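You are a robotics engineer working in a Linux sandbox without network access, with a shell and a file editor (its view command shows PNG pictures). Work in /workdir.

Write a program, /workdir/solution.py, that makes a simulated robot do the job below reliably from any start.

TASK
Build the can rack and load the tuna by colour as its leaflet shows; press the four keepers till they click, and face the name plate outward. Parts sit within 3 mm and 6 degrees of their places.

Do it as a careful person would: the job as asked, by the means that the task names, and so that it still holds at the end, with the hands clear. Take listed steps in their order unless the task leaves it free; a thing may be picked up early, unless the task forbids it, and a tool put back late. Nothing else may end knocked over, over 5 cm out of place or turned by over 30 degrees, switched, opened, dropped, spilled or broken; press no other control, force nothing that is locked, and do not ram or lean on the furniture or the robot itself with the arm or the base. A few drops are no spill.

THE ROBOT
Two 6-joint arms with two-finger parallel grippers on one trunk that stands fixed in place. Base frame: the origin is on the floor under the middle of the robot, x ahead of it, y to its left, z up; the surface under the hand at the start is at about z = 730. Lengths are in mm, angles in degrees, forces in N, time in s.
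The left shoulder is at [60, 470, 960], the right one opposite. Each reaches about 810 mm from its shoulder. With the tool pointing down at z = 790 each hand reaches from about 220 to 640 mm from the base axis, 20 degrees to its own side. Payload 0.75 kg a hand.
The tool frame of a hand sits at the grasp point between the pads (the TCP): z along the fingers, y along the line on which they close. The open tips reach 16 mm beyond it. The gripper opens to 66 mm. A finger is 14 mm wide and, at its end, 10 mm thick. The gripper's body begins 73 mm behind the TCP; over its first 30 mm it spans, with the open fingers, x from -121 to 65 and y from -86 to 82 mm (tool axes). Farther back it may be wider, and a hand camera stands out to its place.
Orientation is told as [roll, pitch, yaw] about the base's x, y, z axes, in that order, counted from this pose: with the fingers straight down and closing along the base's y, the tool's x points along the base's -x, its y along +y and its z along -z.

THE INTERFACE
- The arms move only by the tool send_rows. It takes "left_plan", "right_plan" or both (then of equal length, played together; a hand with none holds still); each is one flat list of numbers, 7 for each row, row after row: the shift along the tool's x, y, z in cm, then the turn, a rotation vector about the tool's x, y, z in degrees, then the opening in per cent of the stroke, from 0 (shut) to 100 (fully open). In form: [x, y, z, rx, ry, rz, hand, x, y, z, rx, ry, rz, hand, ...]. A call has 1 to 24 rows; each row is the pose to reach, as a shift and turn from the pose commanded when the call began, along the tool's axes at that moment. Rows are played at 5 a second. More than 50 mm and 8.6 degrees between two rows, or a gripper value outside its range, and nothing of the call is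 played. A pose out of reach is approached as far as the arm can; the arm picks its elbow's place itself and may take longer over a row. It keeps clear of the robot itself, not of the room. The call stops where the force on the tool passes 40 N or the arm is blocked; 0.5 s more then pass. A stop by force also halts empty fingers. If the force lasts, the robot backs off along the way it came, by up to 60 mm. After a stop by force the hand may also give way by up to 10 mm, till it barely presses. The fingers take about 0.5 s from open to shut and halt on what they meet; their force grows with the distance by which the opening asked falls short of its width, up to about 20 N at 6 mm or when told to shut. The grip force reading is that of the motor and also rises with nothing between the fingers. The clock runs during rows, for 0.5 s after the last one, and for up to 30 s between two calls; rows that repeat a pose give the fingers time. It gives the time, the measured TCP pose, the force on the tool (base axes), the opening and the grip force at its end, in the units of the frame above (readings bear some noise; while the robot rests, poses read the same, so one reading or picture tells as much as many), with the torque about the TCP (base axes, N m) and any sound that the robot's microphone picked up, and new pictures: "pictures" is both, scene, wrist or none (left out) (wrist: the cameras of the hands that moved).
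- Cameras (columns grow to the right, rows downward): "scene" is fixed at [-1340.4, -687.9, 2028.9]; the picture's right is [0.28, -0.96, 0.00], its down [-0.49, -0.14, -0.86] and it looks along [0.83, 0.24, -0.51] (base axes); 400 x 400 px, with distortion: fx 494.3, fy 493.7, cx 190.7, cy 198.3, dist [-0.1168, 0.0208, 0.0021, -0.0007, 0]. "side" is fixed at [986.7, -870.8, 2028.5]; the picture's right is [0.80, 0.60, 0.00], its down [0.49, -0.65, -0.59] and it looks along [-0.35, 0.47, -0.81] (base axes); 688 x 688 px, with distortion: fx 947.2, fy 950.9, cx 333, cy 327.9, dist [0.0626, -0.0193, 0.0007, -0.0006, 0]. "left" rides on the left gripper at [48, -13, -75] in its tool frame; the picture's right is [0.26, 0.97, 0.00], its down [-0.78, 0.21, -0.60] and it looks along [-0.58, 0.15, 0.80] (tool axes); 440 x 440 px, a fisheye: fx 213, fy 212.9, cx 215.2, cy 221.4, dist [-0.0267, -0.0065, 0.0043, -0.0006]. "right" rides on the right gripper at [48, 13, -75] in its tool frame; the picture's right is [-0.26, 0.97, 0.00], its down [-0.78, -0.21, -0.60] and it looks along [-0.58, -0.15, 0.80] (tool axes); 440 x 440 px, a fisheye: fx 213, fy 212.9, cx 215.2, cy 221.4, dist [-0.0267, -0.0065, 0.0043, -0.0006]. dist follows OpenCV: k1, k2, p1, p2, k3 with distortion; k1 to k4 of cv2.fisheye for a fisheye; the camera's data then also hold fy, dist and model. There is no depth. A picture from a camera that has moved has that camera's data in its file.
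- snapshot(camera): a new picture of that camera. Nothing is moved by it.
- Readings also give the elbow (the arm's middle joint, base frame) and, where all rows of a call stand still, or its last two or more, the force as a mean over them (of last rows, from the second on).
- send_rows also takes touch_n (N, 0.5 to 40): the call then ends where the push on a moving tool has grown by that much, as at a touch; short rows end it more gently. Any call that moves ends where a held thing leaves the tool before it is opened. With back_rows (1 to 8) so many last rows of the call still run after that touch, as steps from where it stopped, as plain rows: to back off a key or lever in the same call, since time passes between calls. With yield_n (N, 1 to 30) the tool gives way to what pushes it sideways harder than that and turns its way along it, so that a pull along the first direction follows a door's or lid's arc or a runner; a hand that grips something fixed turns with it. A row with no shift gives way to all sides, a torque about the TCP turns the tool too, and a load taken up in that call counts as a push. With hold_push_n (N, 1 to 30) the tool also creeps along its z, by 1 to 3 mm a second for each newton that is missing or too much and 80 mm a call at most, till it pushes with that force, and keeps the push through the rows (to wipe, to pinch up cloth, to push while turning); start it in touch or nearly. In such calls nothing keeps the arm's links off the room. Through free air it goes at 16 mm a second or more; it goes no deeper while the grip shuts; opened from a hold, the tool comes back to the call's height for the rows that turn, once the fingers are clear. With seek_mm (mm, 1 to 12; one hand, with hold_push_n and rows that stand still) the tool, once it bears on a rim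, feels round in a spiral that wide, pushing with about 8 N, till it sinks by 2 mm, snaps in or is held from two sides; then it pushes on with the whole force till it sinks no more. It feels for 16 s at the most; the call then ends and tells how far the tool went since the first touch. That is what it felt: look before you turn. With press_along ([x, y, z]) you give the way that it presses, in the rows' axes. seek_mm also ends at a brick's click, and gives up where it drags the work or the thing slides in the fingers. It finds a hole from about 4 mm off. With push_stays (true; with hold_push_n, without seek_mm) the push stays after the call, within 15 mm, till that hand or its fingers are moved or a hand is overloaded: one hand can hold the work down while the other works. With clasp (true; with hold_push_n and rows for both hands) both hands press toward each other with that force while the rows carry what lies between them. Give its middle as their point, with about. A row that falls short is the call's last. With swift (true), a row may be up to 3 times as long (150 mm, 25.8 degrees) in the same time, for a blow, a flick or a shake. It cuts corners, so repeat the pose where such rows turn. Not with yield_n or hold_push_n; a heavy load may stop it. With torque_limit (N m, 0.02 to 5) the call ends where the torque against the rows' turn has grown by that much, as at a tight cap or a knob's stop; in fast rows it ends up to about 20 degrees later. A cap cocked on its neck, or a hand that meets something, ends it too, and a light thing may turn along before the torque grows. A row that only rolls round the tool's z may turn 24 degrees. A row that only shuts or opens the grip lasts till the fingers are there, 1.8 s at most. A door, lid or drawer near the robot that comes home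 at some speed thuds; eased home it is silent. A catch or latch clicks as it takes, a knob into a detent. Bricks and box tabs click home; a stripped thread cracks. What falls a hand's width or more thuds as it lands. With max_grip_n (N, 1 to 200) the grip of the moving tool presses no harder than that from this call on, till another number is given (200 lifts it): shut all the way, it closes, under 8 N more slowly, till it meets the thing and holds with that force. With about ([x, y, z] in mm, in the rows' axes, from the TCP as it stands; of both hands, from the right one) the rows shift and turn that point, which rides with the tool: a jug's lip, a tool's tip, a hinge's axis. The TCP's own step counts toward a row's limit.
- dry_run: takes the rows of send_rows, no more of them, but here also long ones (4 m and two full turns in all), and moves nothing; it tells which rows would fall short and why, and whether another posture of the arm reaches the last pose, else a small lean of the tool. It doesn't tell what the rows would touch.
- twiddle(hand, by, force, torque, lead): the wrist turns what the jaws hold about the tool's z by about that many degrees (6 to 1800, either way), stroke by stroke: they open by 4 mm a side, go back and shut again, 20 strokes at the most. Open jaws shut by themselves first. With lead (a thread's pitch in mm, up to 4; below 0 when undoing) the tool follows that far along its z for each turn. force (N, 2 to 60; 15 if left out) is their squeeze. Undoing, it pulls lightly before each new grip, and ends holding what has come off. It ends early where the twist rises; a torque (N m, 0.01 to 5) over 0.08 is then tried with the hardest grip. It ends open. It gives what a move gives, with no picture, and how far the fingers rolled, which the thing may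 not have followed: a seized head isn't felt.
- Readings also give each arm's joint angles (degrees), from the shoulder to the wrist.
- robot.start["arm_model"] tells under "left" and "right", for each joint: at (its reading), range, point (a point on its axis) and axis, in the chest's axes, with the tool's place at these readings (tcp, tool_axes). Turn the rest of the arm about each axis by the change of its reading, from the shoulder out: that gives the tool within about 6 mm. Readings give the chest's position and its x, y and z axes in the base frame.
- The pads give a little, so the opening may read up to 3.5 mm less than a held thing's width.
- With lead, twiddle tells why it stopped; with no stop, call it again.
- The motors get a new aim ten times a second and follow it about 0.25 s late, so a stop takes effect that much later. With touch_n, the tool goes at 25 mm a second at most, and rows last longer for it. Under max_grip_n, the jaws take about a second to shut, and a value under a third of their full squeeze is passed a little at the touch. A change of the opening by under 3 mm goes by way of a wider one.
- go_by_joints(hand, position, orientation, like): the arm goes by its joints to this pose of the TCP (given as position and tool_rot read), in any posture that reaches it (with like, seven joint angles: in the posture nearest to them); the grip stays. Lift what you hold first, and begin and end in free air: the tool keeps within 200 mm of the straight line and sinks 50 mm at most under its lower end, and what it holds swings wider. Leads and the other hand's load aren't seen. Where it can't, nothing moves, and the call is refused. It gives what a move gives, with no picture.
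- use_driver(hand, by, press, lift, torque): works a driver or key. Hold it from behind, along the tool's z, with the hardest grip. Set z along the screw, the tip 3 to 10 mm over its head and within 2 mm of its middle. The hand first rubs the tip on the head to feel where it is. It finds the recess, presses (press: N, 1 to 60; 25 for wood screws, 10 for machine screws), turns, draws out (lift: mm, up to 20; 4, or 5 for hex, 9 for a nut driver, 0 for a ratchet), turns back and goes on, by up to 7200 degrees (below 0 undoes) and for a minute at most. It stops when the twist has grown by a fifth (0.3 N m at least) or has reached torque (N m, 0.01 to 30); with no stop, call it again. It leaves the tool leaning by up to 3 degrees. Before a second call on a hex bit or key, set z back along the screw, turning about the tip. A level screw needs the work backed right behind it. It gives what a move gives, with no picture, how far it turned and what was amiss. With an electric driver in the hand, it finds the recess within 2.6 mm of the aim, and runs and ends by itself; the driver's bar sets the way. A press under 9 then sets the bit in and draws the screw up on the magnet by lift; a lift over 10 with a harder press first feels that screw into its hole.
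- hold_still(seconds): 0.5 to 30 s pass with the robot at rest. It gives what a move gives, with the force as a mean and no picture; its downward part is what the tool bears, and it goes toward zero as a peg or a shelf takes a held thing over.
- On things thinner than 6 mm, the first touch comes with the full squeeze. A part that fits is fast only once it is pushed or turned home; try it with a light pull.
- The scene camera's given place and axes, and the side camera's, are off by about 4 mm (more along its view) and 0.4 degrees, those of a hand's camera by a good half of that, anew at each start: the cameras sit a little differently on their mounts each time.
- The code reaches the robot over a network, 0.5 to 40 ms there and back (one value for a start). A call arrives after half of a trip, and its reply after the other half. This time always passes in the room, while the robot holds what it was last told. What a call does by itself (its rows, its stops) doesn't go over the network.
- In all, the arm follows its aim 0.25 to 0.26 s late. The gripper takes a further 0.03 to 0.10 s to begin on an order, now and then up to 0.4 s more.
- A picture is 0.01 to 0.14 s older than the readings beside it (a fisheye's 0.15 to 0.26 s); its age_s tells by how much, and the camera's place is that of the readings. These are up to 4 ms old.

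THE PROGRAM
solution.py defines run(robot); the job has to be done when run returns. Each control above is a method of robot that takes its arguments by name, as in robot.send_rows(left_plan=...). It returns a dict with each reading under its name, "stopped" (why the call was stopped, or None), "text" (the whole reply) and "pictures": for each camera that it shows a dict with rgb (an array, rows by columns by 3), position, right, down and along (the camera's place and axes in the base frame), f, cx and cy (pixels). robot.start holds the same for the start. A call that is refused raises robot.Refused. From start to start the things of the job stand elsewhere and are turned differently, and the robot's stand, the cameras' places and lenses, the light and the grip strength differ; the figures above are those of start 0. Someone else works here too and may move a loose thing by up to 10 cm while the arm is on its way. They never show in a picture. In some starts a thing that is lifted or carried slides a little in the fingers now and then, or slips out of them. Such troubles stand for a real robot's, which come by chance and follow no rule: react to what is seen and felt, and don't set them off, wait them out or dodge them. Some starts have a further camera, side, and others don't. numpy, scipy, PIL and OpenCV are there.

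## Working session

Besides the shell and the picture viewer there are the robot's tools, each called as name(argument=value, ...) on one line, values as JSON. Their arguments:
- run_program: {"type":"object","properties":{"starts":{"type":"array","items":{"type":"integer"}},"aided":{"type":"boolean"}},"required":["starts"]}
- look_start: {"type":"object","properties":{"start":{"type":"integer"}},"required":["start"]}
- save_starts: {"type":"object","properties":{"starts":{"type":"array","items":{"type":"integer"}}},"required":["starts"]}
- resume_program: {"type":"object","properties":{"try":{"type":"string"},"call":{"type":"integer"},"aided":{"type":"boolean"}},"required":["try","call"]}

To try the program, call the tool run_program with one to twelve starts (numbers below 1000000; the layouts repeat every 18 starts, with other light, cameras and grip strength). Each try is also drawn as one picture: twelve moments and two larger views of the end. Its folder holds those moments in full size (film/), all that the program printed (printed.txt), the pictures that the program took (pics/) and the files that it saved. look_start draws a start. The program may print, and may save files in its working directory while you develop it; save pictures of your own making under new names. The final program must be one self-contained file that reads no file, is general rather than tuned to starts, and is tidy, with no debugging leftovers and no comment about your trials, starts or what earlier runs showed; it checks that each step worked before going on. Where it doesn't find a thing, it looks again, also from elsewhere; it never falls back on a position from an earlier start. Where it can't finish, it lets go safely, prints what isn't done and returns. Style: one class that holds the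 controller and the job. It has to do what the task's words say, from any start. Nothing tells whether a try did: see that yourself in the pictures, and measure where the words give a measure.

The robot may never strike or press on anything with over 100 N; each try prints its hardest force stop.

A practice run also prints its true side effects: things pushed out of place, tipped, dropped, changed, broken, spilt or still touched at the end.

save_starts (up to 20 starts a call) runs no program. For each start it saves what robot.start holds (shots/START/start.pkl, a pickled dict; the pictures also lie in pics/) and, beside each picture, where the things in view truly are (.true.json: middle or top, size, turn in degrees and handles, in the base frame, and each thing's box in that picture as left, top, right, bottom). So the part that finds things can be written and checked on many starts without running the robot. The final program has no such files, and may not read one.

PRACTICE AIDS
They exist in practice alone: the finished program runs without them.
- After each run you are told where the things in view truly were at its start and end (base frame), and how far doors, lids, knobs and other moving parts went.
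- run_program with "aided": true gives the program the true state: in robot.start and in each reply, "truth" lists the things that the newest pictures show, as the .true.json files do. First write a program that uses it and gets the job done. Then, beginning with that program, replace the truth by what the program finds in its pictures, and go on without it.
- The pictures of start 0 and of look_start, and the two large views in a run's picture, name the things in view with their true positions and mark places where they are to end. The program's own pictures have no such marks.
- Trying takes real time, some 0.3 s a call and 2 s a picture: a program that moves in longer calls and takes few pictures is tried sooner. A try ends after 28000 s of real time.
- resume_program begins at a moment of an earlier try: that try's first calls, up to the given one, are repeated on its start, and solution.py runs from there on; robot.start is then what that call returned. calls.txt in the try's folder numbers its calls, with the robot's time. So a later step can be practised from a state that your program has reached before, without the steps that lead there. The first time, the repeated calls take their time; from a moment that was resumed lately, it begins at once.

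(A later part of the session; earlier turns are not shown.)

```bash
cd /workdir; cat src/c_view.py src/f_parts.py
```

```text
# ---------------------------------------------------------------- finding shapes in a picture

BINS = 12
HUES = {'red': 355, 'yellow': 56, 'green': 130, 'blue': 218}
MAT_RGB = np.float32([115, 120, 88])  # pictures are balanced to this


def new_view(picture):
    """One picture of a hand's fisheye camera. Poses that go with it are in the camera's frame."""
    rgb = picture['rgb'].astype(np.float32)
    focal, centre = np.array([picture['f'], picture['fy']]), np.array([picture['cx'], picture['cy']])
    rows, cols = np.indices(rgb.shape[:2])
    free = np.hypot(cols - centre[0], rows - centre[1]) < focal[0]
    free[[0, 1, 2, -3, -2, -1]] = free[:, [0, 1, 2, -3, -2, -1]] = False
    return Record(rgb=rgb, focal=focal, centre=centre, dist=picture['dist'], free=free, kept={})


def lens(view, angle):
    square, (k1, k2, k3, k4) = angle * angle, view.dist
    return 1 + square * (k1 + square * (k2 + square * (k3 + square * k4)))


def project(view, points):
    r = np.hypot(points[..., 0], points[..., 1]) + 1e-9
    angle = np.minimum(np.arctan2(r, points[..., 2]), 1.6)
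    return view.centre + view.focal * points[..., :2] * (angle * lens(view, angle) / r)[..., None]


def rays(view, pixels):
    xy = (np.asarray(pixels, float) - view.centre) / view.focal
    angle = r = np.linalg.norm(xy, axis=-1, keepdims=True) + 1e-9
    for _ in range(6):
        angle = r / lens(view, angle)
    return np.concatenate([np.sin(angle) * xy / r, np.cos(angle)], axis=-1)


def sample(image, pixels):
    p = pixels.astype(np.float32)
    return cv2.remap(image, p[..., 0], p[..., 1], cv2.INTER_LINEAR, borderMode=cv2.BORDER_REPLICATE)


def cells(view, pixels):
    """The rows and columns nearest to the pixels."""
    return tuple(np.clip((pixels[..., 1 - k] + 0.5).astype(int), 0, view.free.shape[k] - 1) for k in (0, 1))


def channel(view, look):
    """Per pixel: the channel's gradient (x, y), the gradient that counts as a clear edge, and its value."""
    if look not in view.kept:
        rgb = cv2.GaussianBlur(view.rgb, (0, 0), 0.6)
        top, low = rgb.max(axis=2), rgb.min(axis=2)
        value = {'red': rgb[..., 0], 'white': rgb[..., 2], 'black': -top, 'dark': -top - 260 * (top - low) / (top + 40),
                 'colour': top - low, 'green': rgb @ np.float32([-1, 1.5, -0.5])}[look]
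        gx, gy = (cv2.Scharr(value, cv2.CV_32F, *d) / 32 for d in ((1, 0), (0, 1)))
        clear = 1.0 + 0.03 * cv2.GaussianBlur(top if look in ('colour', 'green') else np.abs(value), (0, 0), 2)
        view.kept[look] = np.dstack([gx, gy, clear, value])
    return view.kept[look]


def painted(view, look, pixels):
    """Which of the pixels have a colour that a thing of this look may have."""
    rgb = view.rgb[cells(view, pixels)] + 4
    level, tint = rgb.max(axis=-1) / MAT_RGB[1], 1 - rgb.min(axis=-1) / rgb.max(axis=-1)
    return {'white': (tint < 0.25) & (level > 1), 'dark': (tint < 0.18) & (level < 1.15), 'black': level < 0.9}.get(look, tint > 0.25)


def label_colour(view, label, at, others):
    """The name of the colour at the label's points (with their normals) that face the camera, if it has one."""
    points, normals = apply(at, label[:, 0]), label[:, 1] @ at[:3, :3].T
    rows, cols = cells(view, project(view, points))
    shown = ((normals * unit(points)).sum(axis=1) < -0.2) & view.free[rows, cols] & ~hidden(points, others)
    if shown.sum() < 12:
        return None
    hue, tint, _ = cv2.cvtColor(view.rgb[None, rows[shown], cols[shown]], cv2.COLOR_RGB2HSV)[0].T
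    votes = {name: np.mean((np.abs(wrap(hue - middle)) < 20) & (tint > 0.38)) for name, middle in HUES.items()}
    return max(votes, key=votes.get) if max(votes.values()) > 0.3 else None


def edge_maps(view, look, blur):
    """For each gradient direction, how near (0 to 1) a clear edge of that direction is."""
    if (look, blur) not in view.kept:
        gx, gy, clear, _ = cv2.split(channel(view, look))
        size = np.hypot(gx, gy) + 1e-6
        strength = size ** 2 / (size ** 2 + (1.5 * clear) ** 2) * view.free
        disc = cv2.getStructuringElement(cv2.MORPH_ELLIPSE, (2 * (blur // 2) + 1,) * 2)
        maps = []
        for angle in np.arange(BINS) * 2 * np.pi / BINS:
            along = (gx * math.cos(angle) + gy * math.sin(angle)) / size
            match = np.clip((along - 0.85) / 0.11, 0, 1) * strength
            maps.append(cv2.GaussianBlur(cv2.dilate(match, disc), (0, 0), 0.6 * blur))
        view.kept[look, blur] = np.array(maps)
    return view.kept[look, blur]


def visible(view, shape, at, others):
    """Point, span and bright side (zero if unknown) of the shape's edges that are in view."""
    eye = inv(at)[:3, 3]
    point, span, face, other, bright = edges_from(shape, eye).transpose(1, 0, 2)
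    to_eye = unit(eye - point)
    a, b = (face * to_eye).sum(axis=1), (other * to_eye).sum(axis=1)
    outline = (a * b < 0) & ~bright.any(axis=1)
    bright = np.where(outline[:, None], -(face + other), bright)
    keep = np.where((face == other).all(axis=1), a > 0.25, np.maximum(a, b) > 0.03)
    keep &= bright.any(axis=1) | (np.minimum(a, b) > 0.15)
    points = apply(at, point)
    keep &= view.free[cells(view, project(view, points))]
    keep[keep] = ~hidden(points[keep], [(shape, at), *others])
    outline &= keep
    beyond = 2 * apply(at, point[outline] - bright[outline])
    alike = [thing for thing in others if thing[0].look.replace('black', 'dark') == shape.look.replace('black', 'dark')]
    bright[outline] *= ~hidden(beyond, [(shape, at), *alike])[:, None]
    return np.stack([point, span, bright], 1)[keep]


def linearise(view, rows, at):
    """Pixels, normals (to the bright side), weights and pixel shifts per step of the pose."""
    point, span, bright = (rows @ at[:3, :3].T).transpose(1, 0, 2)
    pixel = project(view, point + at[:3, 3])
    slope = np.stack([project(view, point + at[:3, 3] + 0.01 * d) - pixel for d in (X, Y, Z)], 2) * 100
    along = np.einsum('nij,nj->ni', slope, span)
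    normal = unit(along[:, ::-1] * (1, -1))
    normal[np.einsum('ni,nij,nj->n', normal, slope, bright) < 0] *= -1
    weight = np.minimum(np.linalg.norm(along, axis=1) / 4, 1.5)
    return pixel, normal, weight, np.concatenate([slope, np.radians(np.cross(point[:, None], slope))], 2)


def offsets(view, look, pixel, normal, signed, reach):
    """How far along each normal the best edge lies, and how clear it is (0 to 1)."""
    steps = np.arange(-reach - 0.5, reach + 0.6, 0.5)
    line = pixel[:, None] + steps[:, None] * normal[:, None]
    side = normal[:, None, ::-1] * (1, -1)
    field = sum(sample(channel(view, look), line + k * side) for k in (-1, 0, 1)) / 3
    rise = (field[..., :2] * normal[:, None]).sum(axis=2)
    rise = np.where(signed[:, None], rise, np.abs(rise))
    straight = rise > 0.8 * np.linalg.norm(field[..., :2], axis=2)
    power = np.maximum(rise, 0) / field[..., 2] * straight * view.free[cells(view, line)]
    peak = (rise[:, 1:-1] >= rise[:, :-2]) & (rise[:, 1:-1] > rise[:, 2:])
    merit = peak * np.sqrt(power[:, 1:-1]) * np.exp(-(steps[1:-1] / reach) ** 2)
    k, n = merit.argmax(axis=1) + 1, np.arange(len(pixel))
    before, top, after = rise[n, k - 1], rise[n, k], rise[n, k + 1]
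    fine = np.clip(0.5 * (before - after) / np.minimum(before - 2 * top + after, -1e-6), -0.5, 0.5)
    return steps[k] + 0.5 * fine, np.clip(power[n, k] - 0.3, 0, 1) * (merit.max(axis=1) > 0)


def likely_poses(view, look, rows, at, root):
    """The best poses within the one-sigma steps `root` around `at`, by coarse-to-fine sampling of edge maps."""
    random = np.random.default_rng(0)
    pixel, normal, weight, jac = linearise(view, rows, at)
    pick = random.choice(len(rows), 128, p=weight / weight.sum())
    pixel, normal, jac, signed = pixel[pick], normal[pick], jac[pick] @ root, rows[pick, 2].any(axis=1)
    power, basis = np.linalg.eigh(np.einsum('nij,nik->jk', jac, jac) / len(pick))
    size, jac = np.sqrt(np.maximum(power, 1e-9)), jac @ basis
    if size[-1] < 0.8:
        return [at]
    bins = np.round(np.arctan2(normal[:, 1], normal[:, 0]) * BINS / (2 * np.pi)).astype(int) % BINS
    best, width = np.zeros((1, 6)), np.full(6, 1.3)
    for blur in [b for b in (8, 4) if size[-1] > 1.2 * b] + [2, 2]:
        count = 3000 if len(best) == 1 else 1200
        tried = best[np.arange(count) % len(best)] + random.normal(size=(count, 6)) * width
        tried[:len(best)] = best
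        r, c = cells(view, pixel + (tried @ jac.reshape(-1, 6).T).reshape(count, -1, 2))
        maps = edge_maps(view, look, blur)
        hit = maps[bins, r, c]
        hit[:, ~signed] = 0.5 * np.maximum(hit[:, ~signed], maps[bins[~signed] - BINS // 2, r[:, ~signed], c[:, ~signed]])
        ranked = tried[np.argsort(0.006 * (tried ** 2).sum(axis=1) - hit.mean(axis=1))[:400]]
        best = ranked[distinct(ranked * size, blur, 8)]
        width = np.minimum(0.6, 0.5 * blur / size)
    return [at] + [nudged(at, root @ basis @ step) for step in best[:3]]


def distinct(ranked, apart, count):
    """The indices of the first rows that lie so far apart from each other."""
    left, chosen = np.ones(len(ranked), bool), []
    while left.any() and len(chosen) < count:
        chosen.append(left.argmax())
        left &= np.linalg.norm(ranked - ranked[chosen[-1]], axis=1) > apart
    return chosen


def refine(view, shape, at, prior, stiff, others):
    """The nearest fit: its pose, the `share` of the `seen` edge length (pixels) that matches, its covariance."""
    for number, reach in enumerate((4.0, 3.0, 2.0, 2.0)):
        if number % 2 == 0:
            rows = visible(view, shape, at, others)
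            if len(rows) < 8:
                return Record(at=at, share=0.0, seen=0.0, merit=0.0)
        signed = rows[:, 2].any(axis=1)
        pixel, normal, weight, jac = linearise(view, rows, at)
        miss, clear = offsets(view, shape.look, pixel, normal, signed, reach)
        jac = np.einsum('ni,nij->nj', normal, jac)
        weight = weight * np.where(signed, 1, 0.3)
        step, pull = np.zeros(6), stiff @ gap(prior, at)
        for scale in (reach, 0.5 * reach, 0.3 * reach, 0.3 * reach):
            w = weight * clear / (1 + ((miss - jac @ step) / scale) ** 2) ** 2
            info = jac.T @ (w[:, None] * jac) + stiff
            step = np.linalg.solve(info, jac.T @ (w * miss) + pull)
        at = nudged(at, step)
    matched, off = weight * clear * np.exp(-(miss - jac @ step) ** 4), gap(prior, at)
    share, length = matched.sum() / weight.sum(), rows[:, 0, np.ptp(shape.corners, axis=0).argmax()]
    fifths = np.minimum(5 * (length - length.min()) / (np.ptp(length) + 1e-6), 4).astype(int)
    return Record(at=at, share=share, seen=4 * weight.sum(), cov=np.linalg.inv(info), merit=share - 0.003 * off @ stiff @ off,
                  weakest=((np.bincount(fifths, matched) + 0.2) / (np.bincount(fifths, weight) + 0.2)).min(),
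                  paint=(weight * signed) @ painted(view, shape.look, pixel + 1.5 * normal) / (weight @ signed + 1e-6))


def fit_shape(view, shape, at, cov, others=()):
    """Fit the shape, which is expected at `at` with this covariance, behind the `others`."""
    rows = visible(view, shape, at, others)
    starts = likely_poses(view, shape.look, rows, at, np.linalg.cholesky(cov)) if len(rows) >= 8 else [at]
    return max((refine(view, shape, start, at, np.linalg.inv(cov), others) for start in starts),
               key=lambda fit: fit.merit)


def in_view(view, shape, at, others):
    """The share of the shape's corners that nothing hides."""
    corners = apply(at, shape.corners)
    return np.mean(view.free[cells(view, project(view, corners))] & ~hidden(corners, others))


def sweep(view, shape, rest, camera, floor, count):
    """Rough poses, best first, in which the shape may rest like this anywhere in the view.

    Edge pixels are paired with level edges of the shape at random, and the best pairings are improved.
    `floor` gives the height of the ground at places, and nan where no part is looked for.
    """
    random = np.random.default_rng(0)
    _, _, clear, value = cv2.split(channel(view, shape.look))
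    value = cv2.GaussianBlur(value, (0, 0), 1.2)
    slope = np.dstack([cv2.Scharr(value, cv2.CV_32F, *d) / 32 for d in ((1, 0), (0, 1))])
    strong = view.free & (np.linalg.norm(slope, axis=2) > clear)
    pixels, normals = np.argwhere(strong)[:, ::-1], unit(slope[strong])
    sights = rays(view, np.stack([pixels, pixels + normals[:, ::-1] * (1, -1)], 1)) @ camera[:3, :3].T
    sights = sights[painted(view, shape.look, pixels + 1.5 * normals) & (sights[:, 0, 2] < -0.7)]
    sights = (sights[..., 0] + 1j * sights[..., 1]) / -sights[..., 2]
    spots = complex(*camera[:2, 3]) + sights[:, 0] * (camera[2, 3] - TABLE - 30)
    sights = sights[np.isfinite(floor(np.column_stack([spots.real, spots.imag])))]
    if len(sights) == 0:
        return []
    edges = shape.edges[random.permutation(len(shape.edges))] @ rest[:3, :3].T
    edges = edges[edges[:, 2:4, 2].max(axis=1) > -0.3]
    edges[:, 0] += rest[:3, 3]
    inward = np.where(edges[:, 4].any(axis=1)[:, None], edges[:, 4], -edges[:, 2] - edges[:, 3]) @ (1, 1j, 0)
    level = np.flatnonzero((np.abs(unit(edges[:, 1])[:, 2]) < 0.3) & (np.abs(inward) > 0.3))
    chosen, sights = random.choice(level, 5000), sights[random.integers(len(sights), size=5000)]
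    heading = np.exp(1j * np.angle((sights[:, 1] - sights[:, 0]) * -1j / inward[chosen]))
    point = edges[chosen, 0]
    place = complex(*camera[:2, 3]) + sights[:, 0] * (camera[2, 3] - TABLE - 8 - point[:, 2]) - (point @ (1, 1j, 0)) * heading
    tried = np.column_stack([place.real, place.imag, np.angle(heading, deg=True)])
    image, swing = np.dstack([value, 5 * clear, view.free.astype(np.float32)]), 150 / shape.radius
    for width, keep in ((2.0, 60), (1.2, 40), (0.6, 25), (0.0, count)):
        score = contrast(view, image, edges[:96], camera, tried, floor(tried))
        order = np.argsort(-score)[:1500]
        order = order[distinct(tried[order] * (1, 1, 0.3 / swing), 8 if width else 14, keep)]
        best = tried[order]
        tried = np.vstack([best, np.repeat(best, 30, axis=0) + random.normal(size=(30 * len(best), 3)) * width * (2, 2, swing)])
    return [pose((x, y, z), yaw=a) @ rest for s, (x, y, a), z in zip(score[order], best, floor(best)) if s > 0.3]


def contrast(view, image, edges, camera, places, heights):
    """For each row of x, y and yaw: how much brighter the picture is inside the edges than outside."""
    point, _, face, other, bright = edges.transpose(1, 0, 2)
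    axes = Rotation.from_rotvec(np.outer(places[:, 2], Z), degrees=True).as_matrix()
    eye = np.einsum('nji,nj->ni', axes, camera[:3, 3] - np.column_stack([places[:, :2], np.nan_to_num(heights)]))
    a, b = (eye @ normal.T - (point * normal).sum(axis=1) for normal in (face, other))
    marked = bright.any(axis=1)
    facing = np.where(marked, a > 0, a * b < 0)
    inward = unit(np.where(marked[:, None], bright, -(face + other)))
    to_camera = (axes.transpose(0, 2, 1) @ camera[:3, :3]).astype(np.float32)
    inner, outer = (sample(image, project(view, (point + k * inward - eye[:, None]).astype(np.float32) @ to_camera))
                    for k in (1.8, -3.5))
    counted = facing * inner[..., 2] * outer[..., 2]
    score = (counted * np.tanh((inner[..., 0] - outer[..., 0]) / inner[..., 1])).sum(axis=1)
    return np.isfinite(heights) * score / (np.maximum(counted.sum(axis=1), 0.6 * facing.sum(axis=1)) + 2)


# ---------------------------------------------------------------- the parts of the kit

MAT = 12.0
GROOVE, SLOT = 8.0, 8.0  # depths
PANEL = (56, 6, 32)
LOW, HIGH = 42.0, 87.0  # a side's steps
PAD = np.array([3.5, 0.0, 7.0])  # the middle of the grip in the tool frame


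def new_kind(name, shape, rests, **facts):
    """A sort of part. `rests` are its ways to lie, as a turn and the height of its origin."""
    kind = Record(name=name, shape=shape, rests=[pose(Z * height, turn(by)) for by, height in rests], count=1,
                  least=60, match=0.45, sure=0.55, doubt=(2.0, 1.5), paint=0.6, label=None, colours=[None], entry=8.0, long=None, skew=0, grasps=[], symmetries=[np.eye(4)], weight=0.15, centre=np.zeros(3), lift=25.0, stand=None)
    vars(kind).update(facts)
    rim = np.unique(np.vstack([shape.corners, shape.edges[::5, 0]]).round(), axis=0)
    kind.balls = np.column_stack([rim, np.zeros(len(rim))])[distinct(rim, 9, 90)]
    return kind


def add_grasps(kind, points, closing, approach, leans, width):
    """Grips on the points, leaning about the closing axis, as far as the hand fits round the part."""
    for point, lean, flip in itertools.product(points, leans, (1, -1)):
        along = turn(closing * lean) @ approach
        axes = np.array([np.cross(flip * closing, along), flip * closing, along]).T
        tool = pose(point - axes @ PAD, axes)
        if room(moved(tool, hand_balls(width + 3)), [(kind.shape, np.eye(4))]) > 0:
            kind.grasps.append(Record(tool=tool, width=width))


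def rolls():
    return [pose(axes=turn(Y * roll), yaw=0) @ pose(yaw=yaw) for roll in range(0, 360, 15) for yaw in (0, 180)]


def plinth_kind():
    """Origin in the middle of its top; x points away from the name slot."""
    shape = add_block(new_shape('red'), (-94, -128, -20), (94, 128, 0))
    add_outline(shape, -94, 94, -128, 128, 1)
    add_outline(shape, -87.3, -82.2, -60.5, 60.5, -1)
    for y in (-112, 112):
        add_outline(shape, -74.35, 82.35, y - 7.5, y + 7.5, -1)
    return new_kind('plinth', shape, [(0 * Z, 20)], doubt=(0.5, 0.15), least=200)


def mat_kind():
    shape = add_block(new_shape('green'), (-168, -408, -MAT), (168, 408, 0))
    add_outline(shape, -168, 168, -408, 408, 1, 8)
    return new_kind('mat', shape, [], spots=np.mgrid[-150:151:15, -390:391:15, :1].reshape(3, -1).T)


def surroundings():
    """The pale table round the mat, and the leaflet that leans back behind it, in the mat's frame."""
    shape = new_shape('white')
    for x0, y0, x1, y1 in ((-400, -700, 500, -408), (-400, -408, -168, 408), (168, -408, 500, 408)):
        add_block(shape, (x0, y0, -MAT - 1), (x1, y1, -MAT))
    return add_solid(shape, [(x, y, z) for x, z in ((200, -MAT), (355, 260), (400, 260), (400, -MAT)) for y in (-185, 250)])


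def side_kind():
    """Origin in the middle of its foot; x points to the high step."""
    shape, profile = new_shape('white'), [(-78, 0)]
    for hole, top in ((-39, LOW), (39, HIGH)):
        add_block(shape, (hole - 39, -6, 0), (hole + 39, 6, top - 12))
        for a, b in ((-39, -29.5), (-18.5, 18.5), (29.5, 39)):
            add_block(shape, (hole + a, -6, top - 12), (hole + b, 6, top))
        add_circle(shape, np.array([hole, 0, top]), Z, 2.8, 12, 'hole')
        notch = ((-6.65, 0), (-5.5, 3), (-5.5, 12), (5.5, 12), (5.5, 3), (6.65, 0))
        profile += [(hole - 39, top), *((hole + n + x, top - z) for n in (-24, 24) for x, z in notch), (hole + 39, top)]
    points = np.array([(x, 0, z) for x, z in profile + [(78, 0)]], float)
    normals = unit(np.cross(np.roll(points, -1, 0) - points, Y))
    for a, b, before, normal in zip(points, np.roll(points, -1, 0), np.roll(normals, 1, 0), normals):
        for face in (-Y, Y):
            add_line(shape, a + 6 * face, b + 6 * face, normal, face)
        if np.cross(before, normal)[1] > 0.7:
            add_line(shape, a - 6 * Y, a + 6 * Y, before, normal)
    kind = new_kind('side', shape, [(0 * Z, 4.4), (X * 90, 6), (X * -90, 6)], count=2, weight=0.8, long=78 * X, entry=GROOVE,
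                    centre=np.array([13.6, 0, 36]), stand=add_block(new_shape(''), (-52, -20, -4), (52, 20, 13)))
    add_grasps(kind, [(x, 0, z) for x, z in ((-39, 30), (-12, 27), (14, 42), (14, 60), (39, 70), (62, 58))],
               Y, -Z, range(-75, 76, 15), 12)
    return kind


def rod_kind():
    shape = new_shape('black')
    add_drum(shape, -120, 120, 5)
    for y in range(-100, 101, 50):
        add_drum(shape, y - 3.5, y + 3.5, 8.7)
        add_tube(shape, y - 3.5, y + 3.5, 8.7, 4)
        for end in (-Y, Y):
            add_circle(shape, y * Y + 3.5 * end, end, 8.7, 24, 'rim')
    kind = new_kind('rod', shape, [(0 * Z, 17)], count=4, weight=0.6, entry=12.0, lift=28.0, symmetries=rolls(),
                    stand=add_block(new_shape(''), (-25, -110, -17), (25, 110, -12)))
    add_grasps(kind, [25 * Y, 75 * Y], X, -Z, range(-60, 61, 15), 10)
    return kind


def keeper_kind():
    """Origin under the middle of its bar, where it bears on the side."""
    shape = new_shape('dark')
    add_box(shape, (-34, -6, 0), (34, 6, 11))
    add_box(shape, (-11, 6.2, -12), (11, 9.2, 11))
    add_box(shape, (-11, -9.2, -12), (11, -6.2, 11))
    kind = new_kind('keeper', shape, [(0 * Z, 12), (X * 90, 9.2), (X * 180, 11)], count=4, lift=28.0, doubt=(4.0, 6.0), paint=0.85, sure=0.48, entry=12.0,
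                    symmetries=[np.eye(4), pose(yaw=180)])
    add_grasps(kind, [3 * Z], Y, -Z, range(0, 76, 15), 18.4)
    add_grasps(kind, [(25, 0, 5.5)], Y, -Z, range(-15, 196, 15), 12)
    add_grasps(kind, [(25, 0, 5.5)], Z, -X, range(-90, 91, 15), 11)
    return kind


def plate_kind():
    """Origin in the middle of its foot; the name faces along -x."""
    shape = new_shape('white')
    add_box(shape, (-1.5, -60, 0), (1.5, 60, 36))
    panel = np.array([(-1.5, -PANEL[0], PANEL[1]), (-1.5, -PANEL[0], PANEL[2]), (-1.5, PANEL[0], PANEL[2]), (-1.5, PANEL[0], PANEL[1])])
    for a, b in zip(panel, np.roll(panel, -1, axis=0)):
        add_line(shape, a, b, -X, -X, unit(np.cross(X, b - a)))
    label = np.array([[(-1.5, y, z), -X] for y in range(-52, 53, 4) for z in (14, 20, 26)])
    kind = new_kind('plate', shape, [(0 * Z, 4), (Y * 90, 1.5), (Y * -90, 1.5)], centre=18 * Z, label=label, colours=['blue'], paint=0.3, long=60 * Y, entry=SLOT,
                    stand=add_block(new_shape(''), (-14, -35, -4), (14, 35, 10)))
    add_grasps(kind, [(0, y, 26) for y in (-48, -25, 0, 25, 48)], X, -Z, range(-75, 76, 15), 3)
    return kind


def can_kind():
    shape = new_shape('colour')
    add_drum(shape, -16.5, 16.5, 32.5)
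    add_tube(shape, -11.5, 11.5, 31.8, 8)
    for end in (-Y, Y):
        add_circle(shape, 11.5 * end, end, 31.8, 64, 'band')
    label = np.array([[31.8 * out + y * Y, out] for out in (turn(Y * a) @ X for a in range(0, 360, 6)) for y in (-9, -3, 3, 9)])
    kind = new_kind('can', shape, [(0 * Z, 36.7), (X * 90, 16.5)], count=8, colours=list(HUES), sure=0.75, skew=8, label=label, weight=1.0, lift=45.0,
                    symmetries=rolls(), stand=add_block(new_shape(''), (-36, -31, -37), (36, 31, -22)))
    add_grasps(kind, [11 * Z, 17 * Z], Y, -Z, [0], 33)
    return kind


def leaflet():
    """The places to fill, step by step, in the plinth's frame."""
    places = [('side', None, (4, y, -GROOVE)) for y in (-112, 112)]
    steps = ((43, HIGH - GROOVE), (-35, LOW - GROOVE))
    places += [('rod', None, (x + notch, 0, z - 7)) for x, z in steps for notch in (24, -24)]
    places += [('keeper', None, (x, y, z)) for x, z in steps for y in (112, -112)]
    places += [('plate', None, (-84.3, 0, -SLOT))]
    for (x, z), colours in zip(steps, (('blue', 'yellow'), ('red', 'green'))):
        places += [('can', colours[y < 0], (x, y, z - 7 + 28.8)) for y in (25, 75, -25, -75)]
    return [Record(number=number, name=name, colour=colour, local=pose(at)) for number, (name, colour, at) in enumerate(places)]
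```

```bash
cd /workdir; cat src/j1_belief.py src/j2_drive.py
```

```text
# ---------------------------------------------------------------- the job

JOINT_ERROR = (0.7, 0.7, 0.9, 2.0, 1.5, 1.3)  # one sigma of what the joints' readings hide
WOBBLE = np.repeat([0.7, 0.18], 3)  # of what is left at the tool, which changes with the posture
FIT_ERROR = np.repeat([0.2, 0.15], 3)


class Job:
    """Keeps one Kalman filter of the arms' hidden errors and the parts' poses, drives the arms, builds the rack.

    Arms and parts are bodies: each has a pose `local` to its `parent` and a `slot` in the covariance.
    """

    def __init__(self, robot):
        self.robot = robot
        self.random = np.random.default_rng(0)
        self.cov = np.zeros((0, 0))
        self.kinds = {kind.name: kind for kind in (plinth_kind(), side_kind(), rod_kind(), can_kind(), keeper_kind(), plate_kind())}
        self.parts = []
        self.fixtures = [Record(shape=add_block(new_shape(''), (150, -900, -60), (1200, 900, 0)), parent=None, local=pose(TABLE * Z))]
        self.plinth = self.mat = None
        self.arms = [self.take_arm(name) for name in ('left', 'right')]

    # ------------------------------------------------------------ what is believed

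    def allot(self, sigma):
        n = len(self.cov)
        self.cov = np.pad(self.cov, (0, 6))
        self.cov[n:, n:] = np.diag(np.square(sigma))
        return slice(n, n + 6)

    def take_arm(self, name):
        start = self.robot.start
        arm = new_arm(start, name)
        vars(arm).update(slot=self.allot(WOBBLE), joint_slot=self.allot(JOINT_ERROR), local=np.eye(4), offsets=np.zeros(6),
                         q=angles(arm, tool_pose(start, name)), way=np.zeros(6), trim=np.zeros(6), aim=None,
                         side=1 if name == 'left' else -1, grip=OPEN, width=start[name + '_width'], load=None,
                         mount=stated_mount(start, name), balance=np.ones(3, np.float32))
        self.calibrate(arm, start['pictures'][name])
        return arm

    def calibrate(self, arm, picture):
        """Correct the camera's place on the hand by where it sees the open fingers."""
        at = inv(arm.mount)
        root = spread(np.eye(4), (2.5, 2.5, 3.5), 0.2, at[:3, 3])
        fit = fit_shape(new_view(picture), finger_outline(arm.width, arm.side), at, root @ root.T)
        arm.calibrated = fit.share > 0.75
        if arm.calibrated:
            arm.mount = inv(fit.at)

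    def hand_at(self, arm, q):
        """Where the tool truly is when the joints read q."""
        return chain(arm, q + arm.offsets)[0] @ arm.local

    def joints(self, arm, tool):
        return angles(arm, tool @ inv(arm.local)) - arm.offsets

    def where(self, body):
        if body is None:
            return np.eye(4)
        return self.hand_at(body, body.q) if body in self.arms else self.where(body.parent) @ body.local

    def sway(self, body, point):
        """The step of the body at this point for each unit of the filter's state."""
        if body is None:
            return np.zeros((6, len(self.cov)))
        at = self.where(body)
        steps = self.sway(None if body in self.arms else body.parent, point)
        steps[:, body.slot] = spread(at, 1, 1, point)
        if body in self.arms:
            steps[:, body.joint_slot] = spread(pose(at[:3, 3]), 1, 1, point) @ jacobian(body, body.q + body.offsets)
        return steps

    def believe(self, part, parent, at, shift, angle, frame=None):
        """Begin anew with a part: it is at `at`, give or take so much along and about the frame's axes."""
        local = inv(self.where(parent)) @ at
        part.parent, part.local = parent, pose(local[:3, 3], turn(turn_vector(local)))
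        self.cov[part.slot] = self.cov[:, part.slot] = 0
        self.loosen(part, shift, angle, frame)

    def loosen(self, part, shift, angle, frame=None):
        root = spread(np.eye(4) if frame is None else inv(self.where(part)) @ frame, shift, angle, np.zeros(3))
        self.cov[part.slot, part.slot] += root @ root.T

    def add_part(self, kind, at, shift, angle):
        part = Record(slot=self.allot(np.zeros(6)), kind=kind, shape=kind.shape, colour=None, place=None, share=0.0, misses=0, inspected=False)
        self.believe(part, None, at, shift, angle, pose(at[:3, 3]))
        self.parts.append(part)
        return part

    def things(self, *skipped):
        """Shape and pose of all that is known to stand or lie about."""
        return [(body.shape, self.where(body)) for body in self.fixtures + self.parts if body not in skipped and body.parent not in self.arms]

    def picture(self, arm):
        view = new_view(self.robot.snapshot(camera=arm.name)['pictures'][arm.name])
        hide_fingers(view, arm.mount, arm.width)
        if self.mat:
            spots = apply(inv(self.camera(arm)) @ self.where(self.mat), self.mat.kind.spots)
            rows, cols = cells(view, project(view, spots))
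            rgb = view.rgb[rows, cols][view.free[rows, cols] & ~hidden(spots, self.screens(arm, self.mat))] + 1
            if len(rgb) > 40:
                greener = rgb[np.argsort(rgb[:, 1] / rgb[:, 0])][int(0.5 * len(rgb)):int(0.85 * len(rgb))]
                arm.balance = MAT_RGB / np.median(greener, axis=0)
        view.arm, view.rgb = arm, view.rgb * arm.balance
        return view

    def camera(self, arm):
        return self.where(arm) @ arm.mount

    def screens(self, arm, part):
        """What may hide the part from this arm's camera, in the camera's frame."""
        other, back = self.other(arm), inv(self.camera(arm))
        things = self.things(part) + [(hand_shape(round(other.width)), self.where(other))]
        things += [(hand.load.shape, self.where(hand.load)) for hand in self.arms if hand.load not in (None, part)]
        return [(shape, back @ at) for shape, at in things]

    def other(self, arm):
        return self.arms[arm is self.arms[0]]

    def observe(self, view, part):
        """Fit the part where it is expected and learn from that. None: it is out of view; False: it isn't there."""
        camera, at = self.camera(view.arm), self.where(part)
        slope = np.kron(np.eye(2), camera[:3, :3].T) @ (self.sway(part, at[:3, 3]) - self.sway(view.arm, at[:3, 3]))
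        expected, at = slope @ self.cov @ slope.T + np.diag(FIT_ERROR ** 2), inv(camera) @ at
        fit = fit_shape(view, part.shape, at, expected, self.screens(view.arm, part))
        if fit.seen < part.kind.least:
            return None
        if fit.merit < part.kind.match:
            return False
        gain = self.cov @ slope.T @ np.linalg.inv(expected)
        step = gain @ gap(fit.at, at)
        self.cov -= gain @ (expected - fit.cov) @ gain.T
        self.cov = (self.cov + self.cov.T) / 2
        for body in self.arms + self.parts:
            body.local = body.local @ pose(step[body.slot][:3], turn(step[body.slot][3:]))
        for arm in self.arms:
            arm.offsets = arm.offsets + step[arm.joint_slot]
        part.share = fit.share
        return True

    # ------------------------------------------------------------ driving the arms

    def read(self, reply):
        """Take in a call's readings; a hand that has moved has a new wobble."""
        for arm in self.arms:
            q = angles(arm, tool_pose(reply, arm.name))
            moved_by = np.abs(q - arm.q).max()
            if moved_by > 0.3:
                kept = 0.9 * np.exp(-moved_by / 40)
                arm.local = nudged(np.eye(4), kept * gap(arm.local, np.eye(4)))
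                self.cov[arm.slot] *= kept
                self.cov[:, arm.slot] *= kept
                self.cov[arm.slot, arm.slot] += np.diag(WOBBLE ** 2) * (1 - kept ** 2)
            arm.q, arm.width = q, reply[arm.name + '_width']

    def aim_for(self, arm, q, push):
        """What to command so that the joints read q while the tool pushes with this force."""
        sag, play = lag(arm, q)
        tool = chain(arm, q)[0]
        if arm.load:
            sag = sag + give(arm, q, -arm.load.kind.weight * Z, apply(tool @ arm.load.local, arm.load.kind.centre))
        return chain(arm, q - sag + arm.way * play + arm.trim + give(arm, q, push, apply(tool, PAD)))[0]

    def synchronise(self, arm):
        """Rows count from the pose last commanded, which is unknown at the start and after a stop."""
        arm.way = np.zeros(6)
        arm.aim = self.aim_for(arm, arm.q, 0 * Z)
        told = Rotation.from_matrix(arm.aim[:3, :3] @ DOWN).as_euler('xyz', degrees=True)
        self.read(self.robot.go_by_joints(hand=arm.name, position=arm.aim[:3, 3].tolist(), orientation=told.tolist()))

    def play(self, arm, aims):
        """Send tool poses as rows, long steps in parts; False if a call was stopped."""
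        aims = [aim for a, b in zip([arm.aim, *aims], aims) for aim in between(a, b, 48, 8.3)]
        for first in range(0, len(aims), 24):
            batch = aims[first:first + 24]
            steps, arm.aim = [inv(arm.aim) @ aim for aim in batch], batch[-1]
            rows = [float(x) for step in steps for x in (*step[:3, 3] / 10, *turn_vector(step), 100 * arm.grip / OPEN)]
            reply = self.robot.send_rows(**{arm.name + '_plan': rows})
            self.read(reply)
            if reply['stopped']:
                self.synchronise(arm)
                return False
        return True

    def drive(self, arm, path, pushes=None):
        """Go through these readings of the joints, allowing for sag and friction. Free moves trim that allowance."""
        if not all(usable(q) for q in path) or np.abs(np.diff([arm.q, *path], axis=0)).max() > 40:
            return False
        if arm.aim is None:
            self.synchronise(arm)
        before = now = arm.q
        aims = []
        for q, push in zip(path, np.zeros((len(path), 3)) if pushes is None else pushes):
            moving = np.abs(q - now) > 0.04
            arm.way, now = np.where(moving, np.sign(q - now), arm.way), np.where(moving, q, now)
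            aims.append(self.aim_for(arm, q, push))
        if not self.play(arm, aims + aims[-1:]):
            return False
        if pushes is None:
            followed = (arm.q - before) * arm.way > 0.1
            arm.trim += followed * np.clip(path[-1] - arm.q, -0.5, 0.5) * (0.15, 0.25, 0.25, 0.1, 0.1, 0.1)
        return True

    def glide(self, arm, tool, speed=12.0):
        """Take the tool to this pose on a straight line, by `speed` mm a row."""
        return self.drive(arm, [self.joints(arm, stop) for stop in between(self.where(arm), tool, speed, speed / 3)])

    def set_grip(self, arm, width):
        arm.grip = min(width, OPEN)
        if arm.aim is None:
            self.synchronise(arm)
        self.play(arm, [arm.aim] * 2)

    def balls(self, arm, q, width):
        """Balls that fill the hand and the forearm."""
        origins = chain(arm, q)[1]
        forearm = np.column_stack([np.linspace(origins[2], origins[4], 6), np.full(6, 42)])
        return np.vstack([moved(self.hand_at(arm, q), hand_balls(round(width))), forearm])

    def laden_balls(self, arm, q):
        balls = self.balls(arm, q, arm.width)
        return np.vstack([balls, moved(self.hand_at(arm, q) @ arm.load.local, arm.load.kind.balls)]) if arm.load else balls

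    def route(self, arm, goal):
        """Corners of a free way through joint space, or None."""
        things, other = self.things(), self.laden_balls(self.other(arm), self.other(arm).q)

        def space(q):
            balls = self.laden_balls(arm, q)
            return min(room(balls, things), 0.6 * apart(balls, other))

        def free(corners):
            path = paced(arm, corners, 18)
            gone = 14.0 * np.arange(len(path))
            needed = np.minimum(22, np.minimum(ends[0] + 0.15 * gone, ends[1] + 0.15 * gone[::-1]) - 3)
            return all(strain(q) < np.inf for q in corners[1:-1]) and all(space(path[k]) > needed[k] for k in self.random.permutation(len(path)))

        ends, up = (space(arm.q), space(goal)), np.array([0, -1, 0.3, 0, 0, 0])
        vias = [[]] + [via for by in (6, 12, 20, 32) for via in (
            [(arm.q + goal) / 2 + by * up], [arm.q + by * up], [goal + by * up], [arm.q + by * up, goal + by * up])]
        vias += [[q + 15 * up + self.random.normal(size=6) * (12, 10, 15, 15, 15, 15) for q in (arm.q, goal)] for _ in range(60)]
        return next((corners for corners in ([arm.q, *via, goal] for via in vias) if free(corners)), None)

    def travel(self, arm, tool, park_other=True):
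        """Take the tool to this pose through free air."""
        goal, other = self.joints(arm, tool), self.other(arm)
        if not usable(goal):
            return False
        if park_other and apart(self.laden_balls(arm, goal), self.laden_balls(other, other.q)) < 90:
            self.park(other)
        corners = self.route(arm, goal)
        if corners is None and park_other and self.park(other):
            corners = self.route(arm, goal)
        return corners is not None and self.drive(arm, paced(arm, corners, 31))

    def park(self, arm):
        tool = pose((400, 400 * arm.side, 1010), DOWN)
        return np.abs(self.joints(arm, tool) - arm.q).max() < 5 or self.travel(arm, tool, False)

    def settle(self, arm, tool, within, tries=3):
        """Go to the pose, and again while the fingertips rest farther than this from it."""
        for _ in range(tries):
            if not self.glide(arm, tool):
                return False
            if np.linalg.norm(apply(self.where(arm), PAD) - apply(tool, PAD)) < within:
                break
        return True
```

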